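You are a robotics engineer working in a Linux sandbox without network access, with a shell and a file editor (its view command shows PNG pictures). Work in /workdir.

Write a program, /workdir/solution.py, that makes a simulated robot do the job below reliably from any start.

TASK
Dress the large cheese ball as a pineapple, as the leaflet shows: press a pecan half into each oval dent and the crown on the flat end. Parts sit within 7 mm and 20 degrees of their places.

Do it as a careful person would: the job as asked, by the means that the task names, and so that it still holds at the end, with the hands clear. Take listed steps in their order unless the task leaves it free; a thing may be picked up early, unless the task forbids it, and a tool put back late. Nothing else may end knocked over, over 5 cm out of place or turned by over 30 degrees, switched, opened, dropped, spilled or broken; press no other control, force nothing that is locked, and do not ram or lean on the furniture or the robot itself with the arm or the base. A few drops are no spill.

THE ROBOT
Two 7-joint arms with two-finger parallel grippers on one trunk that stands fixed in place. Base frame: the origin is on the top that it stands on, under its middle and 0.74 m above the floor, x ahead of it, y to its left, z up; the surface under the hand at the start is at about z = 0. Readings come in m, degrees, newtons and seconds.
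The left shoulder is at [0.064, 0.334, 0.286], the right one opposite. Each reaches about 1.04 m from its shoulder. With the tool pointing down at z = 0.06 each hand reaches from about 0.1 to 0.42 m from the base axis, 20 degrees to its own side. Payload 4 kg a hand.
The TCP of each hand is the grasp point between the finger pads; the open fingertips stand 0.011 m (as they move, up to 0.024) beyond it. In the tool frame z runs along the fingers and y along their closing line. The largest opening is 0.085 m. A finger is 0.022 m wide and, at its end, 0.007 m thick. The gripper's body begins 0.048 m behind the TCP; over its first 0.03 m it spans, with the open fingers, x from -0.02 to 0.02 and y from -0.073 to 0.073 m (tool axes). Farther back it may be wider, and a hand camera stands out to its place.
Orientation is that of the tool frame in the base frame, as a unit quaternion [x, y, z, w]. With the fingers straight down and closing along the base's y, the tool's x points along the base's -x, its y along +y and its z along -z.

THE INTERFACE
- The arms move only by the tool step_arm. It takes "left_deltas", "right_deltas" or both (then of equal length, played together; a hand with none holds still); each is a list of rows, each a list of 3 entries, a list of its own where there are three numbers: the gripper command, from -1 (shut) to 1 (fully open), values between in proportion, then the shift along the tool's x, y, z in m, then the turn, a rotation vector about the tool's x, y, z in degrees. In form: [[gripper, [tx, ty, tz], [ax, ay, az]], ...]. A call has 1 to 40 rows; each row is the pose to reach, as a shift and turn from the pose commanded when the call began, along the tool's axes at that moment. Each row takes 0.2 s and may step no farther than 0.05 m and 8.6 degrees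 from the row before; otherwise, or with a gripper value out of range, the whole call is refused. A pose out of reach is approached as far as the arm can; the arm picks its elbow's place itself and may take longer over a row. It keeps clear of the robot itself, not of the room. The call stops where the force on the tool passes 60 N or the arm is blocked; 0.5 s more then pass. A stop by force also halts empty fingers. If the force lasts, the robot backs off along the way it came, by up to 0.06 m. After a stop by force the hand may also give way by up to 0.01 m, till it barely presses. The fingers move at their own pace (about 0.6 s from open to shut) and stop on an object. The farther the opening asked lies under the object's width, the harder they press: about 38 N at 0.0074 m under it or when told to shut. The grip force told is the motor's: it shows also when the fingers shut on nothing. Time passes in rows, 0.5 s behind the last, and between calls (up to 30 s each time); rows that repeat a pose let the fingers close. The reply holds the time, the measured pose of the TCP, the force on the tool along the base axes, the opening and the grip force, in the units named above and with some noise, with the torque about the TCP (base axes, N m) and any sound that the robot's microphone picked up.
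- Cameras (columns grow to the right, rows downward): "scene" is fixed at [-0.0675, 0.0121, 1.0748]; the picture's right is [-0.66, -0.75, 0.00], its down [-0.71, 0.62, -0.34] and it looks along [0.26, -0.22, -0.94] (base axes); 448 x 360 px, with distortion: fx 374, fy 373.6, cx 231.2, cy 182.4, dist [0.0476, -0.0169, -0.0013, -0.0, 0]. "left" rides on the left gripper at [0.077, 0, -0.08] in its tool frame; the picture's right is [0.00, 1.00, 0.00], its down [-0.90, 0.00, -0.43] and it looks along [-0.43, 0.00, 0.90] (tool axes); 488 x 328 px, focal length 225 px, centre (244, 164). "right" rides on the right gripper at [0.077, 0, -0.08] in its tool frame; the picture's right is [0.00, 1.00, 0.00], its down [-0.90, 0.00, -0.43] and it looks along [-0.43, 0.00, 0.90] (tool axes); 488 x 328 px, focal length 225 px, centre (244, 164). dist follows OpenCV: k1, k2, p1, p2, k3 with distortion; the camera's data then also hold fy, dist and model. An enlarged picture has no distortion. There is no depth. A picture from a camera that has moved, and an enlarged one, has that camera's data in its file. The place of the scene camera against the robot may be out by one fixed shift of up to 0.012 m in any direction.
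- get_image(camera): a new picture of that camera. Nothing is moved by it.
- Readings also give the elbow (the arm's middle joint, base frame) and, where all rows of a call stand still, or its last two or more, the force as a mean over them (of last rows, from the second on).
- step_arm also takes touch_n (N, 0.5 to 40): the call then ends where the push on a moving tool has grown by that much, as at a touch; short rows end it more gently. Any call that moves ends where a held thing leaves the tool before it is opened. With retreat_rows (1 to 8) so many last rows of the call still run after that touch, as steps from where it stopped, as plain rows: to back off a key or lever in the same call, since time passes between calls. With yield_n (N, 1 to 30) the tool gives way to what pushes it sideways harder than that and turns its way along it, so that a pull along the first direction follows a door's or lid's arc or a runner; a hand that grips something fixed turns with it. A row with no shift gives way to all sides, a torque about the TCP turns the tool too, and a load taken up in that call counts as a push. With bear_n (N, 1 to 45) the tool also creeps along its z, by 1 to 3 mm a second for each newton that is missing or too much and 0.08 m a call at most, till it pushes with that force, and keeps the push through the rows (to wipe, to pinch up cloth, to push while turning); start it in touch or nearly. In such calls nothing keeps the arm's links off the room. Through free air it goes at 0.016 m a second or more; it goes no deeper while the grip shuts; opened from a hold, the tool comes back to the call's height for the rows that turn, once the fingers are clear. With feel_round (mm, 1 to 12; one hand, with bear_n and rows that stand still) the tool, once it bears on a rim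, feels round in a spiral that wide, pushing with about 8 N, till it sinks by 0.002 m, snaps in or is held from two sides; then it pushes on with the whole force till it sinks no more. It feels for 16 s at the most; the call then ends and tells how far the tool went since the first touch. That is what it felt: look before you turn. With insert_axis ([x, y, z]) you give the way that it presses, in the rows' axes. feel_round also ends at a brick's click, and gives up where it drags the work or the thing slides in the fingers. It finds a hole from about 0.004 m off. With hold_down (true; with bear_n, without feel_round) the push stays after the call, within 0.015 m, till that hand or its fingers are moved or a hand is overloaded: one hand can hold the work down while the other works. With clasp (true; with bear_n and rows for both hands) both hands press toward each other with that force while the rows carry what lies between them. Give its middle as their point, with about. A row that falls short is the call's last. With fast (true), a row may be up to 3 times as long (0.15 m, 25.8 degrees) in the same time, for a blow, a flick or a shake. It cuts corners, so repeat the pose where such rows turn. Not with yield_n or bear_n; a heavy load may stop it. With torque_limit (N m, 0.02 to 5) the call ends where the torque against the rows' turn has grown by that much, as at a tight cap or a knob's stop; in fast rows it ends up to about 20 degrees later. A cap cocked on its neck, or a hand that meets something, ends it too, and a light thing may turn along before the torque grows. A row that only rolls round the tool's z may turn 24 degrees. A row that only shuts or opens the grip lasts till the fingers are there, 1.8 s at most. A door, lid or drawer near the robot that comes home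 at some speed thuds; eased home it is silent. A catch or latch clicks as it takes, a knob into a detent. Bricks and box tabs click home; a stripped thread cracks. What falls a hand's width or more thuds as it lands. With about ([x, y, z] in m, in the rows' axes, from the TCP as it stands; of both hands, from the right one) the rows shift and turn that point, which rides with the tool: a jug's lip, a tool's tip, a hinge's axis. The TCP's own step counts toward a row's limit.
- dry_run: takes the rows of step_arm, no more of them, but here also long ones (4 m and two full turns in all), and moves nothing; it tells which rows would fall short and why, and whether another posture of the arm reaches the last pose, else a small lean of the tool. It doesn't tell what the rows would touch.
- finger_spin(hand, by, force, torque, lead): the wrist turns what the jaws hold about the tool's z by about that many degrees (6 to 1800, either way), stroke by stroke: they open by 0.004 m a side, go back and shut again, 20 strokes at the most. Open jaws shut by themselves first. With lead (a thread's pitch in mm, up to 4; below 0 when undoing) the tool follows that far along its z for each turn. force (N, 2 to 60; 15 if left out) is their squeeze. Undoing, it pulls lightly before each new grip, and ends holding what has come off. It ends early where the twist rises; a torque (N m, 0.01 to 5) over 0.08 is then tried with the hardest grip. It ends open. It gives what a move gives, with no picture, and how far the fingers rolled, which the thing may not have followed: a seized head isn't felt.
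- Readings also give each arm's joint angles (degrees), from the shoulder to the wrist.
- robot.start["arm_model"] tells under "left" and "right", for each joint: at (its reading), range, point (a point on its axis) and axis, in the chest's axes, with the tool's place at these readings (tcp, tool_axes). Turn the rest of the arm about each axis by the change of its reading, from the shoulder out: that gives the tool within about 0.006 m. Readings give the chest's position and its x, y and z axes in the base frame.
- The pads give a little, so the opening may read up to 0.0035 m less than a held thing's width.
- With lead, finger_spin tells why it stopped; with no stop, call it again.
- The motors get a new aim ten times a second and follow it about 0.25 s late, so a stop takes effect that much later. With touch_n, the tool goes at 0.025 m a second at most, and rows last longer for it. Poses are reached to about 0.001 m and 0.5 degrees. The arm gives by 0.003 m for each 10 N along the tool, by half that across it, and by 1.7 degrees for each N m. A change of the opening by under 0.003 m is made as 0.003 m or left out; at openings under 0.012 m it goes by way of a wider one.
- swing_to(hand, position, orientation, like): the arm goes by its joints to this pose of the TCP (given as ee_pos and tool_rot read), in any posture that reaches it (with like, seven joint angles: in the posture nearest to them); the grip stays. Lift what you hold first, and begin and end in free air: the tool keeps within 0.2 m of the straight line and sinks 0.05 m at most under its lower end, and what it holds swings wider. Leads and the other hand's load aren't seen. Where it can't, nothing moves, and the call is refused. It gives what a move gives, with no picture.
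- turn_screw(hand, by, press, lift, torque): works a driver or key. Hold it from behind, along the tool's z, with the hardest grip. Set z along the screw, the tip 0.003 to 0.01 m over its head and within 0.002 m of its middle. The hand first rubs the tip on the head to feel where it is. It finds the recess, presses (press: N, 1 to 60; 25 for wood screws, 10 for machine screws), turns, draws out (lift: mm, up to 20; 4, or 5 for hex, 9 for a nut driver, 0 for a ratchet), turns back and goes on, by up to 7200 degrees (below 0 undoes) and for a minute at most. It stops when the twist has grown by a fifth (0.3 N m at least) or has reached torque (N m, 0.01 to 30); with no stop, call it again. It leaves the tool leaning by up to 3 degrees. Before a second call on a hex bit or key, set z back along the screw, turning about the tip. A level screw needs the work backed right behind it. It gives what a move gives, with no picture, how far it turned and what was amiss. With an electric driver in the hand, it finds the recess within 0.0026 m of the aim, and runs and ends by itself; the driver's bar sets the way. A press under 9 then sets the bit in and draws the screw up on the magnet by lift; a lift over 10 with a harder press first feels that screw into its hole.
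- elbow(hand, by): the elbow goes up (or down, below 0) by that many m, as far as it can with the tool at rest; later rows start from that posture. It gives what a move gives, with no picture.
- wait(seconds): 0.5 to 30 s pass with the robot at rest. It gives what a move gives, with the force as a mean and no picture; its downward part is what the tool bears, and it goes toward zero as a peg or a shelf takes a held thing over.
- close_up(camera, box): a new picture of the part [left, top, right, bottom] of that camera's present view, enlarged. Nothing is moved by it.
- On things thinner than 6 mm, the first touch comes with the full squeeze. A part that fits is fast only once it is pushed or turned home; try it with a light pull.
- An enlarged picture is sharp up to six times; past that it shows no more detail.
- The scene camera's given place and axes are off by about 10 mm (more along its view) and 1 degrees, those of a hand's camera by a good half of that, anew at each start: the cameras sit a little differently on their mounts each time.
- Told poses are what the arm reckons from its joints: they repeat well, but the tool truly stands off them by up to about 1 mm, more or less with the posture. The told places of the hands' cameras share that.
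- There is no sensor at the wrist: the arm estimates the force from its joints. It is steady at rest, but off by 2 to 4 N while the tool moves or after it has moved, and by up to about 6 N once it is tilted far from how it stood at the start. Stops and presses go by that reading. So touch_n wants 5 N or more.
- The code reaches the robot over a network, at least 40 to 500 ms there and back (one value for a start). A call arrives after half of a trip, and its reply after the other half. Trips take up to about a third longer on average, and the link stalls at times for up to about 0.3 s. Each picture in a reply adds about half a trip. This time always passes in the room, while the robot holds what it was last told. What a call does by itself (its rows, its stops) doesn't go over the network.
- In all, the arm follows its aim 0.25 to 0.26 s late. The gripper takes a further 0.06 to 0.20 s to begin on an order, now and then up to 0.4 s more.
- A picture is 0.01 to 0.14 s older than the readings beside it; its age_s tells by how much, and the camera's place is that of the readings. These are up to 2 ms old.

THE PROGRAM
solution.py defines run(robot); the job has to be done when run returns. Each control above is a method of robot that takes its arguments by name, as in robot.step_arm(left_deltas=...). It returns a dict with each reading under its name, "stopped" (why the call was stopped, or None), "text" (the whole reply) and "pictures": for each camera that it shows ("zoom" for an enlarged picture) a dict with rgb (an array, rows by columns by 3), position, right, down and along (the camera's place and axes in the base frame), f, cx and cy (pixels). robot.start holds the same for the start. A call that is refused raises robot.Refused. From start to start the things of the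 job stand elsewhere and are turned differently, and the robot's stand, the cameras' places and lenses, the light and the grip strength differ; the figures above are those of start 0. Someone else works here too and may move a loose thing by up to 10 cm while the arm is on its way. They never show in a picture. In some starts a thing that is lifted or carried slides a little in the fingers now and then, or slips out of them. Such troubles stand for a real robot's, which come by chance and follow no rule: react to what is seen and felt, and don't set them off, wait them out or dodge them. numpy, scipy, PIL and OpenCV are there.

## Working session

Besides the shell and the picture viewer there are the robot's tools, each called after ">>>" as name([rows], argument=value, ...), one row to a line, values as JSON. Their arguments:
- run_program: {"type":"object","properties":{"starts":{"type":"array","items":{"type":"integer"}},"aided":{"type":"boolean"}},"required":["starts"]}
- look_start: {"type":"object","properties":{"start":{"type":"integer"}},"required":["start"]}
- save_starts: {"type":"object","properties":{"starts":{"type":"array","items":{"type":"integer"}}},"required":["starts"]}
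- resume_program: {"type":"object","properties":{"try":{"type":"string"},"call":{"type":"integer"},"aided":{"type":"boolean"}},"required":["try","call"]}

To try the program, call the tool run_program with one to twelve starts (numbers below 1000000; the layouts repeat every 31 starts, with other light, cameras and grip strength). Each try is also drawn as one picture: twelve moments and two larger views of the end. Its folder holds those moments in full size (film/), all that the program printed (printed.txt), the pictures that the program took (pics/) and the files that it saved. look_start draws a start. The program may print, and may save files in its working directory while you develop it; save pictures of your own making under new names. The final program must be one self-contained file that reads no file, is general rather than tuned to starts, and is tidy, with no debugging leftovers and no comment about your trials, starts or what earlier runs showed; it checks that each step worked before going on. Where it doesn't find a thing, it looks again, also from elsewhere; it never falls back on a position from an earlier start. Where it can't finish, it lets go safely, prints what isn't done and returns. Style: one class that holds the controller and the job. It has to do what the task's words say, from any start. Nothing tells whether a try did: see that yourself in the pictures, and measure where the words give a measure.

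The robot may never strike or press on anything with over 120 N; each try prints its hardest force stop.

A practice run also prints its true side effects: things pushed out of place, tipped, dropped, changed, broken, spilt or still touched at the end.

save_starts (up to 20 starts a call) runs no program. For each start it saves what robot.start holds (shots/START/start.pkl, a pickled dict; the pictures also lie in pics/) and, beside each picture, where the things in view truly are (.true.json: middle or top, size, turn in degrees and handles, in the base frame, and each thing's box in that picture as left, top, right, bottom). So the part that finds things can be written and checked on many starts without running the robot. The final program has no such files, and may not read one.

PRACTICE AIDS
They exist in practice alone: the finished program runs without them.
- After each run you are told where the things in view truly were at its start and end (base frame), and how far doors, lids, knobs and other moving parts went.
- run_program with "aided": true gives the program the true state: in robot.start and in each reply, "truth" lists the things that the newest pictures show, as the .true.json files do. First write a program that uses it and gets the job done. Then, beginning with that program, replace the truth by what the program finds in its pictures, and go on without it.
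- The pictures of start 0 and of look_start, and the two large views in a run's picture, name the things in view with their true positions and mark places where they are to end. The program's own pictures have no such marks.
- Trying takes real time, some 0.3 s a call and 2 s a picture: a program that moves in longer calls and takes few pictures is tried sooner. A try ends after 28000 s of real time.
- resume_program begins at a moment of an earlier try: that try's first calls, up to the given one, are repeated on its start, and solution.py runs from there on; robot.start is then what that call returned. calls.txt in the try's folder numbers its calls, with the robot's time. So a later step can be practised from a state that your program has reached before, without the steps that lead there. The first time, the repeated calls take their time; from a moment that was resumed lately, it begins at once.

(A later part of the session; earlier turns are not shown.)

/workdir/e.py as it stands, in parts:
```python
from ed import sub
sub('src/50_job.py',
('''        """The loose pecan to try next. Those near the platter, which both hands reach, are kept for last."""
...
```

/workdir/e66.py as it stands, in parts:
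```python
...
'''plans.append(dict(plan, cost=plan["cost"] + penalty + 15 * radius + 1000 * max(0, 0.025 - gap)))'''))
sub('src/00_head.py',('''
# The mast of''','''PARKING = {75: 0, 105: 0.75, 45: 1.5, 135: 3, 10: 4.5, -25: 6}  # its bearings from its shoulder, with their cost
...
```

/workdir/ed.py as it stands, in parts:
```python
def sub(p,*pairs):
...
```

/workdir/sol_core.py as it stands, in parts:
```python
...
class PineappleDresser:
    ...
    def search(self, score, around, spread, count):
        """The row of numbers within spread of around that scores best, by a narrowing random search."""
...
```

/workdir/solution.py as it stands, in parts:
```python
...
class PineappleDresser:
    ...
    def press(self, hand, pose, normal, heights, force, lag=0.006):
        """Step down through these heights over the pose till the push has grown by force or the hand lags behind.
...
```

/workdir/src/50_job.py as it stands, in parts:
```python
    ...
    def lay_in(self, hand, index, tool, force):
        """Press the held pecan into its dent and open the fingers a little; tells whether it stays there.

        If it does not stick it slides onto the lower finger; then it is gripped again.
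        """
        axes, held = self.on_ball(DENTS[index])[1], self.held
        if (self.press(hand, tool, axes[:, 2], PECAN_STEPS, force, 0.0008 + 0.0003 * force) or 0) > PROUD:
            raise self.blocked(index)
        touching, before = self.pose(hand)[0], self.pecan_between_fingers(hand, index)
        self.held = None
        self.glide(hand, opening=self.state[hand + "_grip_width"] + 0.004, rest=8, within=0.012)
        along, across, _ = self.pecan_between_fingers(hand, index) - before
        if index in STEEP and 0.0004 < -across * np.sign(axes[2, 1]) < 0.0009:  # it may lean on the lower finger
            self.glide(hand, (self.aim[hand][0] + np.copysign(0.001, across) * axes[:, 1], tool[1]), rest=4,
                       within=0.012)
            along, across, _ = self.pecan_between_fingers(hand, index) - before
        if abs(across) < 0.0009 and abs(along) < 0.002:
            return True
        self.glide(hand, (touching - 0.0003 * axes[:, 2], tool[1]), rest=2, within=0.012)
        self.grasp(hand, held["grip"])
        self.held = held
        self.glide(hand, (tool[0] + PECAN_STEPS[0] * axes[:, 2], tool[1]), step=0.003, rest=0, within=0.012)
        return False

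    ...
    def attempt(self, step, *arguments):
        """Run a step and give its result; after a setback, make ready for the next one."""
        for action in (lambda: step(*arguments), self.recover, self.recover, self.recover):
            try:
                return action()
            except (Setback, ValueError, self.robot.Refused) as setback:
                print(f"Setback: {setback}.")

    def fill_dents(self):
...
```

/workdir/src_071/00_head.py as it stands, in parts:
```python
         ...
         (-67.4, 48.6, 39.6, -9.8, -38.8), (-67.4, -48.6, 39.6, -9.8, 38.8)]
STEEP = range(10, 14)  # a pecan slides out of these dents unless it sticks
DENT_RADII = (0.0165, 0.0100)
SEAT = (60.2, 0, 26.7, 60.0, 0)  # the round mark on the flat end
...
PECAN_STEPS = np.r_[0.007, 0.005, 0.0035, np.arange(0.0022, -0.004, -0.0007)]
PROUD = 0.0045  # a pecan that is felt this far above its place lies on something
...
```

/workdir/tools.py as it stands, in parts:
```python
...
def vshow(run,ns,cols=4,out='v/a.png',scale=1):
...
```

```bash
cd /workdir && python3 - <<'E'
import glob,re,numpy as np
lay=[];tap=[]
for f in sorted(glob.glob('runs/068_*/log.txt')+glob.glob('runs/071_*/log.txt')+glob.glob('runs/067_*/log.txt')):
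    L=open(f).read().split('\n')
    for i,l in enumerate(L):
        m=re.search(r'press (left|right) (\S+) lean',l)
        if m:
            v=None if m.group(2)=='None' else float(m.group(2))
            if 'lay_in' in L[i+1]: lay.append((v,f,l))
            elif '   in ' in L[i+1]: tap.append((v,f,l))
for n,a in (('lay',lay),('tap',tap)):
    v=np.array([x[0] for x in a if x[0] is not None]); print(n,len(a),'None',sum(x[0] is None for x in a),np.percentile(v,[0,0.5,1,5,50,95,99,100]))
    for x in a:
        if x[0] is None or x[0]<-1.2: print('   ',x[1],x[2][:150])
E
```

```text
lay 585 None 9 [-2.4   -2.2   -1.725 -0.7    0.2    1.2    2.325  3.7  ]
    runs/067_start32/log.txt [101 c58 p21]    press left -2.4 lean 0 F0 1.1 0.9:1.2 0.2:1.1 0.2:1.2 -0.3:2.0 -1.1:2.6 -2.0:2.5 -2.4:9.5
    runs/067_start33/log.txt [1507 c820 p186]    press right None lean 0 F0 -0.1 6.8:0.0 5.4:-0.0
    runs/067_start35/log.txt [150 c67 p21]    press right None lean 0 F0 -0.0 0.7:-1.5 0.7:-1.4 0.2:0.6 -0.7:0.2 -1.3:0.6 -1.9:2.5 -2.4:0.6
    runs/067_start38/log.txt [148 c81 p24]    press right None lean 0 F0 0.6 0.7:-0.5 0.7:-0.5 0.2:1.1 -0.3:1.2 -1.1:1.7 -1.8:1.6 -2.3:1.5
    runs/067_start40/log.txt [127 c57 p19]    press left -2.0 lean 0 F0 -0.1 0.5:-1.0 0.6:-1.0 0.2:0.9 -0.5:0.9 -0.9:1.6 -1.5:2.0 -2.0:3.1
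    runs/068_start100/log.txt [536 c327 p76]    press right -1.4 lean 0 F0 0.4 2.1:-0.6 1.0:-0.7 -0.2:0.3 -0.3:0.2 -1.2:-0.2 -1.2:1.8 -1.4:5.4
    runs/068_start102/log.txt [142 c65 p19]    press right None lean 0 F0 1.9 0.6:-0.4 -0.1:1.1 -0.1:0.6 -0.4:1.4 -1.4:1.6 -1.9:2.3 -2.4:2.0
    runs/068_start104/log.txt [144 c84 p26]    press right None lean 0 F0 0.5 0.5:-0.5 0.5:0.5 -0.0:2.2 -0.3:2.3 -1.0:2.1 -1.6:2.8 -2.1:2.6
    runs/068_start108/log.txt [128 c59 p19]    press right None lean 0 F0 -0.6 1.3:-0.3 0.5:0.9 -0.0:1.8 -0.6:1.8 -1.2:2.0 -1.7:2.4 -2.2:2.5
    runs/071_start112/log.txt [125 c61 p21]    press right None lean 0 F0 1.2 0.7:0.6 0.7:0.7 -0.0:1.7 -0.6:1.7 -1.4:1.7 -2.2:1.5 -2.5:0.8
    runs/071_start112/log.txt [1493 c836 p186]    press left -1.3 lean 7 F0 2.7 1.9:-0.2 1.2:-0.9 0.4:-0.9 -0.2:-1.8 -1.3:-0.2 -1.3:-0.1 -1.3:2.9
    runs/071_start113/log.txt [167 c85 p25]    press right -2.3 lean 0 F0 0.3 0.7:-0.1 0.7:-0.1 -0.0:1.0 -0.6:2.1 -1.3:2.0 -1.8:1.0 -2.3:3.1
    runs/071_start115/log.txt [102 c57 p21]    press left -2.2 lean 0 F0 -1.1 0.6:1.2 0.2:2.1 -0.4:2.9 -1.0:2.6 -1.6:2.6 -2.1:2.8 -2.2:6.1
    runs/071_start117/log.txt [110 c61 p21]    press right None lean 0 F0 2.1 0.6:-0.5 0.1:1.2 -0.1:2.1 -1.0:1.0 -1.5:1.3 -1.9:1.3 -2.4:0.4
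    runs/071_start117/log.txt [867 c565 p124]    press right -1.5 lean 0 F0 -0.6 1.9:0.5 1.8:0.5 0.8:0.8 0.5:1.1 -0.5:1.1 -1.1:1.1 -1.5:4.2
    runs/071_start117/log.txt [1075 c690 p146]    press right -1.7 lean 3 F0 1.6 1.6:-1.7 0.7:-1.2 0.0:-1.1 0.0:-1.1 -1.4:-0.9 -1.4:-0.5 -1.7:2.6
    runs/071_start117/log.txt [1101 c710 p149]    press right -1.8 lean 3 F0 -0.8 0.6:0.8 0.3:1.1 -0.6:0.9 -0.6:0.8 -1.8:1.5 -1.8:1.9 -1.8:3.9
    runs/071_start119/log.txt [135 c68 p25]    press left None lean 0 F0 1.4 1.0:1.0 0.9:1.0 0.5:1.6 -0.4:2.3 -0.8:2.3 -1.7:3.0 -2.5:1.8
    runs/071_start122/log.txt [93 c54 p19]    press left -2.2 lean 0 F0 0.9 1.4:0.5 0.4:1.1 -0.0:2.9 -0.8:2.6 -1.5:2.5 -2.0:2.5 -2.2:3.4
tap 1589 None 0 [-1.5 -1.  -0.9 -0.4  0.5  1.4  1.9  3.2]
    runs/071_start113/log.txt [2043 c1303 p257]    press left -1.3 lean 0 F0 0.3 1.4:0.3 0.5:0.1 0.1:-0.0 -1.2:1.4 -1.2:2.9 -1.2:3.9 -1.3:5.7
    runs/071_start117/log.txt [1126 c729 p152]    press right -1.3 lean 3 F0 1.9 1.0:-0.3 -0.3:-0.2 -0.3:-0.2 -1.0:-0.1 -1.1:1.2 -1.3:2.6 -1.3:4.3
    runs/071_start117/log.txt [1551 c1011 p207]    press right -1.3 lean 0 F0 -0.2 1.1:0.3 -0.1:0.2 -0.1:0.2 -0.8:0.2 -1.3:2.9 -1.3:3.0 -1.3:4.7
    runs/071_start117/log.txt [1616 c1053 p213]    press right -1.5 lean 3 F0 0.5 1.5:-0.0 0.3:0.5 -1.0:0.4 -1.0:0.4 -1.4:2.5 -1.4:2.4 -1.5:4.8
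```

```bash
cd /workdir && python3 - <<'E'
from tools import *
vshow('071_start112',[19,20,21,22],cols=2,out='v/a.png',scale=1)
E
cat runs/071_start112/printed.txt | head
```

```text
filled 14 crowned True t 2786.3
```

```bash
cd /workdir && python3 - <<'E'
from ed import sub
sub('src/00_head.py',("STEEP = range(10, 14)  # a pecan slides out of these dents unless it sticks\n",
"LEVEL = range(3)  # a pecan stays in these dents by itself\nSTEEP = range(10, 14)  # it slides out of these unless it sticks\n"))
sub('src/50_job.py',("""        if (self.press(hand, tool, axes[:, 2], PECAN_STEPS, force, 0.0008 + 0.0003 * force) or 0) > PROUD:
""","""        steps = PECAN_STEPS[:-2] if index in LEVEL else PECAN_STEPS  # the fingers keep off the ball, should it slide up
        if (self.press(hand, tool, axes[:, 2], steps, force, 0.0008 + 0.0003 * force) or 0) > PROUD:
"""))
E
cat src/*.py > solution.py; awk 'length>120' solution.py; python3 -c "
import solution as s; print(s.PECAN_STEPS)"; python3 -m pyflakes solution.py 2>&1 | head; cat src/20_views.py src/25_scene.py
```

```text
[ 7.0e-03  5.0e-03  3.5e-03  2.2e-03  1.5e-03  8.0e-04  1.0e-04 -6.0e-04
 -1.3e-03 -2.0e-03 -2.7e-03 -3.4e-03]
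python3.13: No module named pyflakes

    # ------------------------------------------------------------------ pictures

    def as_view(self, camera, picture):
        """A picture with its camera's data, its tints against the table's wood, and what each pixel shows."""
        log = np.log(cv2.GaussianBlur(picture["rgb"].astype(np.float32), (0, 0), 0.8) + 4)
        red, blue, light = log[..., 0] - log[..., 1], log[..., 2] - log[..., 1], log[..., 1]
        if camera not in self.wood:
            wooden = (red - blue > 0.42) & (red > 0.12) & (light > 3.3)
            self.wood[camera] = np.median(red[wooden]), np.median(blue[wooden])
        red, blue = red - self.wood[camera][0], blue - self.wood[camera][1]
        rules = {GREEN: (red < -0.34) & (blue < 0.17) | (red + 0.25 * blue < -0.21) & (blue < 0),
                 BLUE: (red < -0.33) & (blue > 0.25),
                 NUT: red > np.interp(blue, (-0.2, 0, 0.2), (0.19, 0.13, -0.03)), ELSE: light < 3.2,
                 WHITE: (red < -0.11) & (blue > 0.19), CHEESE: (red < -0.085) & (red > -0.26),
                 WOOD: (red > -0.085) & (np.abs(blue) < 0.2)}
        kinds = np.select(list(rules.values()), list(rules), ELSE).astype(np.uint8)
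        axes = Rotation.from_matrix(np.c_[picture["right"], picture["down"], picture["along"]]).as_matrix()
        return {"camera": camera, "position": np.array(picture["position"]), "axes": axes,
                "focal": np.array([picture["f"], picture.get("fy") or picture["f"]]),
                "centre": np.array([picture["cx"], picture["cy"]]) - 0.5, "lens": np.array(picture.get("dist", ())),
                "red": red, "blue": blue, "light": light, "kinds": kinds}

    def eye(self, view, error=None):
        """The pose of a view's camera, corrected for the error of its mount."""
        error = self.mount_error[view["camera"]] if error is None else error
        return view["position"] + view["axes"] @ error[:3], view["axes"] @ Rotation.from_rotvec(error[3:]).as_matrix()

    def project(self, view, points, error=None):
        position, axes = self.eye(view, error)
        local = (points - position) @ axes
        flat = np.clip(local[..., :2] / np.maximum(local[..., 2:], 1e-4), -2, 2)
        if view["lens"].any():
            squared = np.minimum((flat ** 2).sum(-1, keepdims=True), 2.0)
            flat = flat * (1 + squared * (view["lens"][0] + squared * view["lens"][1]))
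        return flat * view["focal"] + view["centre"]

    def rays(self, view, pixels):
        flat = ideal = (np.asarray(pixels, float) - view["centre"]) / view["focal"]
        for _ in range(4 if view["lens"].any() else 0):
            squared = (ideal ** 2).sum(-1, keepdims=True)
            ideal = flat / (1 + squared * (view["lens"][0] + squared * view["lens"][1]))
        return self.unit(np.concatenate([ideal, np.ones_like(ideal[..., :1])], -1) @ self.eye(view)[1].T)

    def on_level(self, view, pixels, height):
        """Where the rays through the pixels meet the level plane at this height."""
        position, rays = self.eye(view)[0], self.rays(view, pixels)
        return position + rays * (height - position[2]) / np.minimum(rays[..., 2:], -1e-3)

    def sample(self, view, image, points):
        """The image's values at the points' pixels; zero outside the picture."""
        pixels = np.rint(self.project(view, points)).astype(int)
        u, v = pixels[..., 0], pixels[..., 1]
        inside = (u >= 0) & (v >= 0) & (u < image.shape[1]) & (v < image.shape[0])
        values = image[np.where(inside, v, 0), np.where(inside, u, 0)]
        values[~inside] = 0
        return values

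    def photo(self, camera, point=None, radius=None):
        """A whole picture, or an enlarged one of what lies within radius of the point."""
        if point is None:
            return self.as_view(camera, self.robot.get_image(camera=camera)["pictures"][camera])
        first, (position, axes) = self.robot.start["pictures"][camera], self.pose(camera)
        frame = {"camera": camera, "position": position + axes @ CAMERA_AT, "axes": axes @ CAMERA_AXES,
                 "focal": first["f"], "centre": np.array([first["cx"], first["cy"]]), "lens": np.zeros(0)}
        size = np.array(first["rgb"].shape[1::-1], float)
        depth = max((point - frame["position"]) @ frame["axes"][:, 2], 0.05)
        half = size / size[1] * np.clip(first["f"] * radius / depth, size[1] / 12, size[1] / 2.2)
        middle = np.clip(self.project(frame, point), half, size - half)
        reply = self.robot.close_up(camera=camera, box=np.r_[middle - half, middle + half].tolist())
        return self.as_view(camera, reply["pictures"]["zoom"])

    def sight_gap(self, eye, points):
        """How closely the lines of sight from the eye to the points pass fixtures, ball and crown."""
        line = points[..., None, :] + np.linspace(0.04, 1, 25)[:, None] * (eye - points)[..., None, :]
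        crown = self.to_crown(line) + np.where(self.to_crown(points) < -0.01, 1, 0.008)[..., None]
        return np.min([self.open_room(line), self.to_ball(line, -0.004), crown], 0).min(-1)

    def in_sight(self, view, points, margin=0.0):
        """Which of the points a hand's present view shows from near enough, with nothing before them."""
        eye, other = self.eye(view)[0], OTHER[view["camera"]]
        centres, radii = self.body(other, self.joints(other), self.opening[other])
        passing = np.linalg.norm(np.cross(self.unit(points - eye)[:, None], centres[0] - eye), axis=-1)
        kinds = self.sample(view, view["kinds"], points)
        fingers = np.isin(kinds, (WHITE, CHEESE)) & (self.project(view, points)[:, 1] > view["centre"][1])
        return ((kinds > ELSE) & ~fingers & (np.linalg.norm(points - eye, axis=1) < 0.55)
                & (passing > radii).all(1) & (self.sight_gap(eye, points) > margin))

    def look_at(self, point, distance, hands, earlier=(), apart=35, turned=0, normal=UP, lean=40):
        """Aim a hand's camera at the point, from up to lean degrees off the normal; gives the hand, or None.

        The line of sight lies apart degrees from those of the earlier tool axes, and the tool is turned from them.
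        """
        base = self.upright(normal)
        aimed = DOWN @ self.turn("y", AIM_OFF_FINGERS)
        sight = self.turn("y", -AIM_OFF_FINGERS)[:, 2]
        options = []
        for tilt in np.linspace(0, lean, 3):
            for leaning in base @ np.array(self.leanings(tilt, 12)):
                eye = point + distance * leaning[:, 2]
                if self.sight_gap(eye, point) < 0.002:
                    continue
                for roll in range(0, 360, 30):
                    axes = leaning @ self.turn("z", roll) @ aimed
                    if all(self.angle(axes @ sight, other @ sight) >= apart
                           and self.twist(axes, other) >= turned for other in earlier):
                        for hand in hands:
                            effort = self.twist(axes, self.aim[hand][1]) + 60 * (hand != self.active)
                            options.append((effort + (0.5 if earlier else 2) * tilt, hand,
                                            (eye - axes @ CAMERA_AT, axes), 0.02 * tilt * (not earlier)))
        plans = []
        for _, hand, pose, penalty in sorted(options, key=lambda option: option[0]):
            plan = self.plan(hand, [pose])
            if plan and plan["gap"] > 0.015:
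                plans.append(dict(plan, cost=plan["cost"] + penalty + 1.5 * (hand != self.active)))
            if len(plans) == 12:
                break
        for plan in sorted(plans, key=lambda plan: plan["cost"])[:3]:
            try:
                self.go(plan)
                return plan["hand"]
            except Setback as setback:
                print(setback)
        return None

    # ------------------------------------------------------------------ the leaflet and the platter

    @staticmethod
    def oval(radii, count, power=2.0):
        """Points round an oval in the xy plane."""
        turn = np.linspace(0, 2 * np.pi, count, endpoint=False)
        circle = np.c_[np.cos(turn), np.sin(turn)]
        return np.c_[np.sign(circle) * np.abs(circle) ** (2 / power) * radii, np.zeros(count)]

    def leaflet_pattern(self):
        """Points in the leaflet's frame, each with what it should show."""
        sheet = np.array([[0, 1, 0], [np.sin(LEAFLET_LEAN), 0, np.cos(LEAFLET_LEAN)], [0, 0, 0]])
        pattern = []
        for across, up, *radii, slant in LEAFLET_DRAWINGS:
            for share, shift, count, kind in ((0.3, 0.17, 4, CHEESE), (0.88, 0, 10, BLUE), (1.18, 0, 10, WHITE)):
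                ring = self.oval(share * np.array(radii), count) + [shift * radii[0], 0, 0]
                pattern += [(point, kind) for point in (ring @ self.turn("z", slant).T + [across, up, 0]) @ sheet]
        for across in np.linspace(-1, 1, 9) * (LEAFLET_WIDTH / 2 - 0.005):
            pattern += [(np.array([across, up, 0]) @ sheet, WHITE) for up in (0.005, 0.115)]
            pattern += [(np.array([-0.008, across, 0]), WOOD)]
        pattern += [(np.array([0, side * (LEAFLET_WIDTH / 2 + 0.008), 0]), WOOD) for side in (1, -1)]
        return pattern

    def platter_outline(self, margin, count):
        return self.oval(PLATTER_RADII + margin, count, 2.4) + [0.002, 0, 0.013]

    def platter_pattern(self):
        """Points in the platter's frame, each with what it should show."""
        pattern = [(point, WOOD if margin > 0 else BLUE) for margin in (-0.008, -0.003, 0.003, 0.009)
                   for point in self.platter_outline(margin, 26)]
        pattern += [(np.array([x, y, 0.008]), BLUE) for x in (0.09, 0.12) for y in (-0.04, 0, 0.04)]
        for index, dent in enumerate(DENTS):
            height, kind = (0.005, NUT) if index in self.filled else (0, CHEESE)
            points = [[-0.009, 0, height], [0.009, 0, height]] @ self.turn("yx", dent[3:]).T
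            pattern += [(point + np.array(dent[:3]) / 1000, kind) for point in points]
        return pattern

    def search(self, score, around, spread, count):
        """The row of numbers within spread of around that scores best, by a narrowing random search."""
        rows = around + spread * self.random.uniform(-1, 1, (count, len(spread)))
        jitter = np.multiply(spread, 2 / count ** (1 / len(spread)))
        for keep in np.geomspace(count / 120 + 20, 15, 9).astype(int):
            scores = np.concatenate([score(part) for part in np.array_split(rows, len(rows) // 3000 + 1)])
            best, jitter = rows[np.argsort(-scores)[:keep]], 0.68 * jitter
            rows = np.r_[best, np.repeat(best, 12, 0) + jitter * self.random.normal(size=(12 * keep, len(spread)))]
        return best[0]

    @staticmethod
    def set_out(points, places):
        """The points, once for each place: a row of x, y, z and degrees about the vertical."""
        turns = Rotation.from_rotvec(np.radians(places[:, 3:]) * UP).as_matrix()
        return points @ turns.transpose(0, 2, 1) + places[:, None, :3]

    def match(self, views, pattern, around, spread, count):
        """The pose on the table, within spread of (x, y, degrees), at which the pattern fits the views best.

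        Also gives the share of the pattern's points in view that fit. White tells little: so are wall and robot.
        """
        points, wanted = np.array([p for p, _ in pattern]), np.array([kind for _, kind in pattern])
        worth = np.where(np.eye(8), [0, 0, 0.7, 0.3, 1.5, 1.5, 1.5, 1], [0, 0, -0.7, -0.15, -0.5, -0.5, -0.3, -0.3])

        def seen(places):
            world = self.set_out(points, np.insert(places, 2, 0, 1))
            return np.array([self.sample(view, view["kinds"], world) for view in views])

        best = self.search(lambda places: worth[wanted, seen(places)].sum((0, 2)), around, spread, count)
        kinds = seen(best[None])
        share = (kinds == wanted).sum() / max((kinds > ELSE).sum(), len(points) / 2)
        return (best * [1, 1, 0], self.turn("z", best[2])), share

    def place_of(self, pose):
        return np.array([pose[0][0], pose[0][1], self.heading(pose[1][:, 0])])

    def find_leaflet(self, views):
        """The leaflet and the wall behind it are all that can be in the arms' way high up."""
        for _ in range(4):
            self.leaflet, share = self.match(views, self.leaflet_pattern(), [0.45, 0, 0], [0.45, 0.65, 110], 100000)
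            if share > 0.6:
                return
            views = [self.photo(camera) for camera in self.mount_error]
        print("The leaflet is not seen clearly.")

    def find_platter(self, views):
        self.platter = self.match(views, self.platter_pattern(), [0.35, 0, 0], [0.35, 0.55, 180], 80000)[0]

    def platter_stands(self, view):
        """Whether a whole view shows the platter's outline where it is thought to be."""
        inner, outer, foot = (self.sample(view, view["kinds"], (self.platter_outline(margin, 90) * [1, 1, height])
                                          @ self.platter[1].T + self.platter[0])
                              for margin, height in ((-0.006, 1), (0.006, 1), (0.006, 0)))
        amiss = (inner == WOOD) | (outer == BLUE) & (foot == BLUE)
        return amiss.sum() < 5 and ((inner == BLUE) & ((outer == WOOD) | (foot == WOOD))).sum() > 8

    def match_platter(self, view, reach):
        """Move the platter to where this view shows it, up to reach away; tells whether it was seen."""
        if self.calibrated and self.platter_stands(view):
            return True
        pose, share = self.match([view], self.platter_pattern(), self.place_of(self.platter),
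                                 [reach, reach, min(180, 700 * reach)], int(2e5 * reach))
        if share > 0.55:
            self.platter = pose
        return share > 0.55

    def trace_rims(self, view):
        """Find the thin dark rims of the empty dents, and the outlines of seated pecans, in an enlarged view.

        Gives points on the rims in the platter's frame, their pixels and the rims' normals in the picture.
        """
        eye, rims = self.eye(view)[0], []
        for index, dent in enumerate(DENTS):
            middle, axes = self.on_ball(dent)
            if self.unit(eye - middle) @ axes[:, 2] > 0.5:
                rim = self.oval(PECAN[0], 24) + 0.0045 * UP if index in self.filled else self.oval(DENT_RADII, 24)
                rims.append(rim @ self.turn("yx", dent[3:]).T + np.array(dent[:3]) / 1000)
        if not rims:
            return np.empty((0, 3)), np.empty((0, 2)), np.empty((0, 2))
        rims = np.array(rims)
        per_mm = self.scale(view, self.on_ball(BALL_TOP)[0])
        shade = view["light"] + view["blue"]
        dark = cv2.GaussianBlur(shade, (0, 0), 1.5 * per_mm) - cv2.GaussianBlur(shade, (0, 0), 0.3 * per_mm)
        cheese = cv2.morphologyEx((view["kinds"] == CHEESE).astype(np.uint8), cv2.MORPH_CLOSE, self.disc(2 * per_mm))
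        dark[cv2.erode(cheese, self.disc(1.8 * per_mm)) == 0] = 0
        if self.filled:
            nuts = cv2.GaussianBlur(self.nut_mask(view, per_mm).astype(np.float32), (0, 0), 0.6 * per_mm)
            dark += 0.24 * nuts * (1 - nuts)
        wide = cv2.GaussianBlur(np.clip(dark, 0, 0.06), (0, 0), 0.8 * per_mm)
        few = rims[:, ::2].reshape(-1, 3)
        place = self.search(lambda places: self.sample(view, wide, self.set_out(few, places)).sum(1),
                            np.insert(self.place_of(self.platter), 2, 0),
                            [0.009, 0.009, 0.001 if self.calibrated else 0.012, 5], 4000)
        pixels = self.project(view, self.set_out(rims.reshape(-1, 3), place[None])[0]).reshape(len(rims), -1, 2)
        normals = self.unit(np.roll(pixels, -1, 1) - np.roll(pixels, 1, 1))[..., ::-1] * [1, -1]
        steps = np.linspace(-1.6, 1.6, 41) * per_mm
        across = pixels[..., None, :] + normals[..., None, :] * steps[:, None]
        depth = map_coordinates(dark, [across[..., 1], across[..., 0]], order=1)
        found = (depth.max(-1) > 0.015) & (np.abs(depth.argmax(-1) - 20) < 19)
        found &= (found.mean(1) > 0.45)[:, None]
        return rims[found], (pixels + normals * steps[depth.argmax(-1)][..., None])[found], normals[found]

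    def fit_rims(self, traced, hands=()):
        """Fit the platter's pose, and the mounts of these hands' cameras, to pairs of a view and its traced rims.

        Each view may also be a little out of place, as the arm is. Gives the median misfit in pixels.
        """
        count = 3 + 6 * len(hands)
        first = np.r_[self.place_of(self.platter), np.zeros(count - 3 + 3 * len(traced))]
        leeway = np.r_[0.05, 0.05, 10, np.tile([0.004] * 3 + [0.006] * 3, len(hands)), [0.0007] * 3 * len(traced)]

        def mounts(x):
            return self.mount_error | dict(zip(hands, x[3:count].reshape(-1, 6)))

        def misfit(x):
            place, errors, parts = np.insert(x[:3], 2, 0)[None], mounts(x), []
            for (view, (points, pixels, normals)), shift in zip(traced, x[count:].reshape(-1, 3)):
                shown = self.project(view, self.set_out(points, place)[0] + shift, errors[view["camera"]])
                parts.append(((shown - pixels) * normals).sum(1))
            return np.concatenate(parts)

        x = least_squares(lambda x: np.r_[misfit(x) / 1.5, (x - first) / leeway], first, x_scale=leeway,
                          loss="soft_l1", f_scale=1.5).x
        self.platter, self.mount_error = (np.r_[x[:2], 0], self.turn("z", x[2])), mounts(x)
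        return np.median(np.abs(misfit(x)))

    def study_ball(self, hand, count):
        """Enlarged views of the ball from well different sides, each with its traced rims; and the whole views."""
        traced, whole, earlier, turned = [], [], [], 0 if self.calibrated else 70
        for _ in range(count + 3):
            if len(traced) == count or not self.look_at(self.on_ball(BALL_TOP)[0], 0.2, [hand], earlier, 35, turned):
                break
            earlier.append(self.aim[hand][1])
            whole.append(self.photo(hand))
            if self.match_platter(whole[-1], 0.02 if traced else 0.12):
                self.take_note(whole[-1])
                view = self.photo(hand, self.on_ball(BALL_TOP)[0], 0.075)
                rims = self.trace_rims(view)
                if len(rims[0]) >= 40:
                    traced.append((view, rims))
        return traced, whole

    def calibrate(self):
        """The dents show at once where the platter stands and how each hand's camera sits on its mount."""
        self.calibrated = False
        traced, whole = (right + left for right, left in zip(self.study_ball("right", 4), self.study_ball("left", 4)))
        hands = [hand for hand in HANDS if sum(view["camera"] == hand for view, _ in traced) >= 2]
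        if not hands:
            self.find_platter([self.photo(camera) for camera in self.mount_error])
            raise Setback("the ball's dents are not seen")
        traced = [pair for pair in traced if pair[0]["camera"] in hands]
        self.fit_rims(traced, hands)
        self.hands, self.calibrated = hands, True
        misfit = self.fit_rims([(view, self.trace_rims(view)) for view, _ in traced], hands)
        if misfit > 1.5 or np.abs(list(self.mount_error.values())).max() > 0.045:
            self.mount_error, self.calibrated = {camera: np.zeros(6) for camera in self.mount_error}, False
            raise Setback("the views of the ball's dents do not agree")
        leaflet, share = self.match(whole, self.leaflet_pattern(), self.place_of(self.leaflet), [0.03, 0.03, 4], 4000)
        if share > 0.7:
            self.leaflet = leaflet

    def locate_platter(self):
        """Measure the platter's pose anew, but keep the old one where the two agree."""
        before, traced = self.platter, []
        for hand in sorted(self.hands, key=lambda hand: hand != self.active):
            if len(traced) < 2 and (hand == self.active or not self.held):
                traced += self.study_ball(hand, 3)[0]
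        if len(traced) < 2 or self.fit_rims(traced) > 2.5:
            return
        ends = np.array([[-0.11, 0, 0], [0.06, 0, 0]])
        shift = ends @ (self.platter[1] - before[1]).T + self.platter[0] - before[0]
        if np.linalg.norm(shift, axis=1).max() < 0.0025:
            self.platter = before
```

```bash
cd /workdir && cat src/28_table.py src/30_pecans.py; sed -n 150,230p src/10_motion.py
```

```text
    # ------------------------------------------------------------------ keeping track of the table

    def on_table(self, points, margin=0.0):
        plan = ((points - self.leaflet[0]) @ self.leaflet[1])[..., :2]
        return ((plan > TABLE[0] + margin) & (plan < TABLE[1] - margin)).all(-1)

    def spot(self, view, mask, height, least, most):
        """Where the mask's patches of this size (in square mm) lie, about this high over the table or the ball."""
        (eye, axes), mask = self.eye(view), mask.astype(np.uint8)
        count, labels = cv2.connectedComponents(mask)
        inwards = cv2.GaussianBlur(cv2.distanceTransform(mask, cv2.DIST_L2, 5), (0, 0), 1)
        found = []
        for label in np.flatnonzero(np.bincount(labels.ravel(), mask.ravel(), count) >= 12):
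            patch = labels == label
            thickness = inwards[patch].max()
            middle = np.argwhere(patch & (inwards > 0.75 * thickness)).mean(0)[::-1]
            line = np.linspace(eye, self.on_level(view, middle, height), 200)
            point = line[np.argmax(np.r_[self.to_ball(line[:-1], 0.006) < 0, True])]
            per_mm = self.scale(view, point)
            area = patch.sum() / per_mm ** 2 * (self.unit(point - eye) @ axes[:, 2])
            if (least < area < most and thickness > 3 * per_mm and self.on_table(point, -0.08)
                    and self.to_leaflet(line).min() > 0 and self.to_leaflet(point) > height / 3):
                found.append(point)
        return found

    def crown_shows(self, view):
        """The share of green where the middle of the crown's tuft should show."""
        core = self.crown[0] + self.oval(0.012, 12) @ view["axes"].T
        return (self.sample(view, view["kinds"], core) == GREEN).mean()

    def note_crown(self, view):
        for point in self.spot(view, view["kinds"] == GREEN, 0.045, 900, 6000):
            if self.crown is None or self.to_crown(point) > 0:
                self.crown = np.r_[point[:2], 0.06], np.eye(3)

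    def take_note(self, view):
        """Bring the map up to date from a hand's whole view; if the hand is empty, also the crown and the pecans."""
        kinds = self.sample(view, view["kinds"], GRID)
        seen = self.on_table(GRID, -0.08) & (kinds == WOOD if self.held else kinds > ELSE)
        seen[seen] = self.in_sight(view, GRID[seen])
        kinds[(kinds == CHEESE) & (self.to_platter_rim(GRID) > 0)] = WOOD  # wood with a sheen on it
        self.ground[seen] = kinds[seen]
        self.bare = CELL * distance_transform_edt(self.ground == WOOD)
        if self.held:
            return
        if self.crown and not self.crown_shows(view) and self.in_sight(view, self.crown[0][None])[0]:
            self.crown = None
        self.note_crown(view)
        eye, loose = self.eye(view)[0], (view["kinds"] == NUT).astype(np.uint8)
        skin = np.r_[self.oval(np.add(PECAN[0], 0.004), 12) - 0.0045 * UP, self.oval(PECAN[0], 12) + 0.0045 * UP]
        for place, axes in map(self.pecan_place, self.filled):
            outline = cv2.convexHull(np.rint(self.project(view, place + skin @ axes.T)).astype(np.int32))
            cv2.fillConvexPoly(loose, outline, 0)
        found = [point for point in self.spot(view, loose, 0.008, 130, 2000) if np.linalg.norm(point - eye) < 0.6]
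        self.pecans = found + [old for old in self.pecans if not self.in_sight(view, old[None], 0.009)[0]
                               and all(np.linalg.norm(old - new) > 0.025 for new in found)]

    def forget_pecan(self, place):
        self.pecans = [pecan for pecan in self.pecans if np.linalg.norm(pecan - place) > 0.014]

    def map_ground(self, point, radius, kind):
        self.ground[np.linalg.norm((GRID - point)[..., :2], axis=-1) < radius] = kind
        self.bare = CELL * distance_transform_edt(self.ground == WOOD)

    def look_further(self, distance=0.36):
        """Look at the most likely part of the table that is not yet seen; tells whether there was one."""
        unseen = (self.ground == UNSEEN) & self.on_table(GRID, -0.02) & (self.to_ball(GRID + 0.012 * UP) > 0.01)
        unseen &= (self.open_room(GRID) > 0.01) & (np.linalg.norm(GRID - self.platter[0], axis=-1) < 0.75)
        if not unseen.any() or not self.has_time():
            return False
        middle = self.platter[0] if self.dropped is None else self.dropped
        likely = unseen * np.exp(-np.linalg.norm(GRID - middle, axis=-1) / 0.2)
        point = GRID[np.unravel_index((gaussian_filter(likely, 6) * unseen).argmax(), unseen.shape)]
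        hand = self.look_at(point, distance, self.hands)
        if hand:
            self.take_note(self.photo(hand))
        self.ground[(self.ground == UNSEEN) & (np.linalg.norm(GRID - point, axis=-1) < 0.07)] = ELSE
        return True

    def tries_at(self, point):
        return sum(np.linalg.norm(point - place) < 0.018 for place in self.tried)

    def bare_spots(self, room):
        """Places well inside the table with this much bare wood all round, the nearest to the platter first."""
        spots = GRID[::4, ::4][self.bare[::4, ::4] >= room]
        spots = spots[self.on_table(spots, 0.14) & (self.open_room(spots) > room + 0.03)]
        return sorted(spots, key=lambda spot: np.linalg.norm(spot - self.platter[0]) + 0.2 * self.tries_at(spot))

    # ------------------------------------------------------------------ measuring pecans and the crown

    def scale(self, view, point):
        """Pixels for each mm at this point."""
        return view["focal"][0] / max((point - self.eye(view)[0]) @ view["axes"][:, 2], 0.05) / 1000

    @staticmethod
    def disc(radius):
        return cv2.getStructuringElement(cv2.MORPH_ELLIPSE, (2 * int(radius) + 1,) * 2)

    def smoothed(self, mask, gaps, spikes):
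        """The mask without its holes, and with gaps and spikes of up to these radii (in pixels) taken off."""
        mask = binary_fill_holes(cv2.morphologyEx(mask.astype(np.uint8), cv2.MORPH_CLOSE, self.disc(gaps)))
        return cv2.morphologyEx(mask.astype(np.uint8), cv2.MORPH_OPEN, self.disc(spikes))

    @staticmethod
    def outlines(mask):
        return [outline[:, 0] for outline in cv2.findContours(mask, cv2.RETR_EXTERNAL, cv2.CHAIN_APPROX_NONE)[0]]

    def nut_mask(self, view, per_mm):
        """The nut-coloured patches, those of touching pecans cut apart at their waist."""
        mask = self.smoothed(view["kinds"] == NUT, 0.8 * per_mm, 2.5 * per_mm)
        for outline in self.outlines(mask):
            hull = cv2.convexHull(outline)
            if cv2.contourArea(hull) > 600 * per_mm ** 2:
                depth = np.array([cv2.pointPolygonTest(hull, point, True) for point in outline.astype(float)])
                first = depth.argmax()
                steps = np.abs(np.arange(len(outline)) - first)
                far = np.minimum(steps, len(outline) - steps) > 40 * per_mm
                if far.any() and depth[first] > 2 * per_mm:
                    second = np.where(far, np.linalg.norm(outline - outline[first], axis=1), np.inf).argmin()
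                    cv2.line(mask, outline[first].tolist(), outline[second].tolist(), 0, 2)
        return mask

    def sight(self, view, solid, near, within):
        """What an enlarged view tells of the pecan or the crown nearest to a point, or None.

        Gives the eye, the ray to its middle, the planes through the eye that touch its outline, whether it is grooved,
        and how far to which side of its middle a yellowish stem shows.
        """
        per_mm, size = self.scale(view, near), np.array(view["kinds"].shape[::-1])
        if solid is PECAN:
            mask, least, most = self.nut_mask(view, per_mm), 130, 750
        else:
            mask, least, most = self.smoothed(view["kinds"] == GREEN, per_mm, 5 * per_mm), 900, 4500
        outlines = [outline for outline in self.outlines(mask) if least < cv2.contourArea(outline) / per_mm ** 2 < most
                    and outline.min() > 0 and (outline < size - 1).all()]
        offsets = [np.linalg.norm(outline.mean(0) - self.project(view, near)) / per_mm / 1000 for outline in outlines]
        if not outlines or min(offsets) > within:
            return None
        hull = cv2.convexHull(outlines[np.argmin(offsets)])[:, 0]
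        outward = self.oval(1, 36)[:, :2]
        along = outward[:, ::-1] * [-1, 1]
        touch = outward * ((hull @ outward.T).max(0) + 0.3)[:, None] + along * (along @ hull.mean(0))[:, None]
        planes = self.unit(np.cross(self.rays(view, touch + 20 * along), self.rays(view, touch - 20 * along)))
        inside = cv2.fillConvexPoly(np.zeros(size[::-1], np.uint8), hull, 1)
        inner = cv2.erode(inside, np.ones((int(5 * per_mm),) * 2)) > 0
        light = cv2.GaussianBlur(view["light"], (0, 0), 0.4 * per_mm) * inside
        hollows = cv2.morphologyEx(light, cv2.MORPH_BLACKHAT, self.disc(2.5 * per_mm))
        middle = np.argwhere(inner)[:, ::-1].mean(0)
        yellow = np.argwhere(inner & (view["red"] > -0.32) & (view["blue"] < -0.2) & (light > 3.4))[:, ::-1]
        stem = view["axes"][:, :2] @ (yellow - middle).sum(0) / max(len(yellow), 150 * per_mm ** 2) / per_mm / 1000
        return {"eye": self.eye(view)[0], "ray": self.rays(view, middle), "planes": planes,
                "grooved": np.percentile(hollows[inner], 80) > 0.085, "stem": stem}

    def fit_solid(self, solid, sightings, first, floor=None, flat=False):
        """The pose near the first at which the solid touches the planes of all sightings, and the misfit in mm.

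        With a floor (a pose) the solid rests on its xy plane, and with flat it does so without leaning.
        """
        planes = np.array([sighting["planes"] for sighting in sightings])
        eyes = np.array([[sighting["eye"]] for sighting in sightings])

        def moved(x):
            return first[0] + x[:3] / 1000, first[1] @ Rotation.from_rotvec(x[3:] / 10).as_matrix()

        def misfit(x):
            position, axes = moved(x)
            gaps = ((position - eyes) * planes).sum(-1) + self.reach(solid, planes @ axes)
            gaps = (gaps - 0.8 * gaps.mean(1, keepdims=True)).ravel()  # an outline may be a little wide or narrow
            if floor is not None:
                normal = floor[1][:, 2]
                sunk = (position - floor[0]) @ normal - self.reach(solid, -normal @ axes)
                gaps = np.r_[gaps, [sunk] * 20, np.repeat(0.03 * flat * (normal @ axes)[:2], 20)]
            return np.r_[1000 * gaps, 0.02 * x]

        result = least_squares(misfit, np.zeros(6), loss="soft_l1", f_scale=0.5 if solid is PECAN else 2, max_nfev=30)
        return moved(result.x), np.sqrt(np.mean(result.fun[:planes[..., 0].size] ** 2))

    def crossing(self, sightings):
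        """The point nearest to all rays."""
        across = [np.eye(3) - np.outer(sighting["ray"], sighting["ray"]) for sighting in sightings]
        return np.linalg.solve(sum(across), sum(part @ sighting["eye"] for part, sighting in zip(across, sightings)))

    def outward(self, point):
        """The way straight out of the ball at this point."""
        origin, axes = self.platter
        return self.unit(axes @ (((point - origin) @ axes - BALL_CENTRE) / BALL_RADII ** 2))

    def lies_on_ball(self, point):
        return point[2] > 0.03 and self.to_ball(point) < 0.012

    def floors_under(self, point):
        """The poses of what a thing at this point may rest on: a dent, or else table, board or platter."""
        if self.lies_on_ball(point):
            return [dent for dent in map(self.on_ball, DENTS) if np.linalg.norm(dent[0] - point) < 0.018]
        if -0.019 < self.to_platter_rim(point) < 0.006:
            return []
        around = self.ground[np.linalg.norm((GRID - point)[..., :2], axis=-1) < 0.035]
        on_wood = (around == WOOD).sum() > 3 * np.isin(around, (WHITE, BLUE)).sum() + 5
        return [(level * UP, np.eye(3)) for level in ((0,) if on_wood else (0, BOARD_HEIGHT))]

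    def fit_thing(self, solid, sightings):
        """The pose of a pecan or the crown from two or more sightings, whether it rests flat, and the misfit."""
        if solid is PECAN:
            firsts = [(self.crossing(sightings), leaning @ self.turn("z", yaw) @ side) for side in (np.eye(3), FLIP)
                      for yaw in (0, 60, 120) for leaning in self.leanings(0) + self.leanings(45, 4)]
        else:
            firsts = [(self.crossing(sightings) + 0.015 * leaning[:, 2], leaning)
                      for leaning in self.leanings(0) + self.leanings(78)]

        def fit(first, floor=None, flat=False):
            pose, misfit = self.fit_solid(solid, sightings, first, floor, flat)
            facing = np.array([-sighting["ray"] @ pose[1][:, 2] for sighting in sightings])
            grooved = np.array([sighting["grooved"] for sighting in sightings])
            if solid is PECAN:
                wrong_side = np.where(grooved, facing < 0, facing > 0.5).sum()
            else:
                wrong_side = sum(sighting["stem"] @ pose[1][:, 2] > 0.005 for sighting in sightings)
            flat = flat and abs(pose[1][:, 2] @ floor[1][:, 2]) > 0.98
            odd = 0 if flat else 0.35 if floor else 0.55
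            sunk = max(0, self.reach(solid, -UP @ pose[1]) - pose[0][2]) * (solid is PECAN)
            return {"solid": solid, "pose": pose, "flat": flat, "misfit": misfit, "sightings": sightings,
                    "doubt": misfit / self.good_fit(solid) + 0.6 * wrong_side + odd + 200 * sunk}

        fits = [min(map(fit, firsts), key=lambda thing: thing["doubt"])]
        place, axes = fits[0]["pose"]
        for floor in self.floors_under(place):
            level = floor[1] @ self.turn("z", self.heading(axes[:, 0] @ floor[1]))
            fits.append(fit((place, level), floor, True))
            if solid is PECAN:
                fits += [fit((place, level @ FLIP), floor, True), fit((place, axes), floor)]
        return min(fits, key=lambda thing: thing["doubt"])

    @staticmethod
    def good_fit(solid):
        """The misfit in mm that is usual for a true pose."""
        return 0.5 if solid is PECAN else 2.5

    def inspect(self, solid, near):
        """Look at the pecan or the crown near this point from several sides; gives its fit with the views."""
        distance, radius, lean = (0.19, 0.036, 40) if solid is PECAN else (0.24, 0.075, 56)
        normal = self.unit(UP + 0.6 * self.outward(near) * (self.to_ball(near) < 0.03))
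        sightings, views, earlier, thing = [], [], [], None
        for _ in range(5):
            hand = self.look_at(near, distance, self.hands, earlier, normal=normal, lean=lean)
            if not hand:
                break
            earlier.append(self.aim[hand][1])
            if not sightings:
                views.append(self.photo(hand))
                self.take_note(views[-1])
                places = self.pecans if solid is PECAN else (self.crown or ())[:1]
                nearest = min(places, key=lambda place: np.linalg.norm(place - near), default=UP)
                if np.linalg.norm(nearest - near) > 0.04:
                    raise Setback("it is not where it was seen")
                near = nearest
            views.append(self.photo(hand, near, radius))
            sighting = self.sight(views[-1], solid, near, (0.4 if sightings else 0.6) * radius)
            if not sighting:
                continue
            sightings.append(sighting)
            near = sighting["eye"] + sighting["ray"] * (near[2] - sighting["eye"][2]) / sighting["ray"][2]
            if len(sightings) > 1:
                thing = self.fit_thing(solid, sightings)
                near = thing["pose"][0]
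                if thing["doubt"] < 0.9 and thing["flat"] or len(sightings) == 3:
                    break
        if thing is None or thing["misfit"] > 2.4 * self.good_fit(solid):
            raise Setback("its shape is not seen clearly")
        return dict(thing, views=views)
    # ------------------------------------------------------------------ clearance

    def body(self, hand, q, opening):
        """The arm as spheres: 8 for the fingers and their load, then hand, wrist, forearm, elbow and upper arm."""
        tcp, tool, points, axes = self.forward(hand, q)
        half, tip = opening / 2, self.tip_reach(opening)
        fingers = [[0, s * y, z, r] for y, z, r in ((half + 0.002, tip - 0.011, 0.012),
                                                    (half + 0.008, tip - 0.036, 0.015),
                                                    (half + 0.018, tip - 0.062, 0.022)) for s in (1, -1)]
        load = [[0, 0, tip - 0.005, 0.005]] * 2
        if self.held and self.held["hand"] == hand and self.held["solid"] is CROWN:
            load = [[0, 0, 0, 0.035], [*(-0.045 * self.held["grip"]["pose"][1][2]), 0.02]]
        local = np.r_[fingers, load, HAND_SPHERES]
        centres = [tcp[:, None] + local[:, :3] @ tool.transpose(0, 2, 1)]
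        radii = list(local[:, 3])
        for joint, inner, width, count, radius in ((5, 3, 0.018, 5, 0.044), (3, 1, 0.030, 7, 0.050)):
            centres.append(points[:, joint, None] + np.array([[width], [-width]]) * axes[:, joint, None])
            share = np.arange(1, count + 1)[:, None] / (count + 1)
            centres.append(points[:, joint, None] + share * (points[:, inner] - points[:, joint])[:, None])
            radii += [radius] * (count + 2)
        return np.concatenate(centres, 1), np.array(radii)

    def to_leaflet(self, points):
        """A lower bound of the distance to the leaflet with its stand."""
        back, across, height = np.moveaxis((points - self.leaflet[0]) @ self.leaflet[1], -1, 0)
        face = height * np.sin(LEAFLET_LEAN) - back * np.cos(LEAFLET_LEAN)
        slope = height * np.cos(LEAFLET_LEAN) + back * np.sin(LEAFLET_LEAN)
        beyond = np.where(face > 0, slope - LEAFLET_LENGTH, height - LEAFLET_LENGTH * np.cos(LEAFLET_LEAN))
        gaps = np.stack([face, beyond, np.abs(across) - LEAFLET_WIDTH / 2])
        return np.linalg.norm(np.maximum(gaps, 0), axis=0) + np.minimum(gaps.max(0), 0)

    def to_platter_rim(self, points):
        """Roughly the distance in plan to the platter's outline, negative inside."""
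        local = ((points - self.platter[0]) @ self.platter[1])[..., :2]
        scale = (np.abs(local / PLATTER_RADII) ** 2.4).sum(-1) ** (1 / 2.4) + 1e-9
        return np.linalg.norm(local, axis=-1) * (1 - 1 / scale)

    def to_ball(self, points, swell=0.0):
        """Roughly the distance to the ball, made larger all round by swell."""
        radii = BALL_RADII + swell
        local = ((points - self.platter[0]) @ self.platter[1] - BALL_CENTRE) / radii
        scale = np.linalg.norm(local, axis=-1) + 1e-9
        return scale * (scale - 1) / (np.linalg.norm(local / radii, axis=-1) + 1e-9)

    def to_low_things(self, points):
        """Distance to the table with what may lie on it, to the platter, to the dressed ball and to the crown."""
        cell = np.clip(((points - GRID[0, 0])[..., :2] / CELL).astype(int), 0, np.array(self.bare.shape) - 1)
        table = points[..., 2] - BOARD_HEIGHT * (self.bare[cell[..., 0], cell[..., 1]] < 0.03)
        platter = np.maximum(self.to_platter_rim(points), points[..., 2] - 0.016)
        return np.min([table, platter, self.to_ball(points, 0.007), self.to_crown(points)], 0)

    def to_crown(self, points):
        if self.crown is None:
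            return np.ones(points.shape[:-1])
        return self.to_segment(points, self.backed(self.crown, -0.012)[0], self.backed(self.crown, 0.04)[0]) - 0.031

    def to_fixtures(self, points):
        """Distance to the leaflet, the walls and the mast."""
        plan = ((points - self.leaflet[0]) @ self.leaflet[1])[..., :2]
        askew = 0.05 * np.abs(plan[..., 1]) * (plan[..., 0] > 0)
        found = [self.to_leaflet(points), np.minimum(plan - FREE_ROOM[0], FREE_ROOM[1] - plan).min(-1) - askew]
        found += [self.to_segment(points, a, b) - radius for a, b, radius in MAST]
        return np.min(found, 0)

    def to_column(self, hand, points):
        shoulder = self.chain[hand]["point"][1]
        foot = np.r_[self.chain[hand]["point"][0, :2], 0.0]
        return np.minimum(self.to_segment(points, foot, foot + 0.25 * UP) - 0.052,
                          np.linalg.norm(points - shoulder, axis=-1) - 0.072)

    def open_room(self, points):
        """Distance to the fixtures and to the columns of both arms."""
        return np.min([self.to_fixtures(points), *(self.to_column(hand, points) for hand in HANDS)], 0)

    def clearance(self, hand, q, opening, working=False, beside=None):
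        """The least gap around the arm. Working fingers may come close to the work.

        beside is the posture of the other arm; without it only that arm's column counts.
        """
        centres, radii = self.body(hand, q, opening)
        work = self.to_low_things(centres)
```

```bash
cd /workdir && python3 - <<'E'
from ed import sub
sub('src/50_job.py',("""        steps = PECAN_STEPS[:-2] if index in LEVEL else PECAN_STEPS  # the fingers keep off the ball, should it slide up
""","""        steps = PECAN_STEPS[:-2] if index in LEVEL else PECAN_STEPS  # keeps the fingers off the ball if the pecan slips
"""))
sub('src/20_views.py',("""                print(setback)
""","""                print(f"Setback: {setback}.")
"""))
E
cat src/*.py > solution.py; awk 'length>120' solution.py; python3 -c "import solution"; rm -rf src_072; cp -r src src_072; md5sum solution.py
```

```text
9753dc3a30ebdd20fd2532be05c5cda9  solution.py
```

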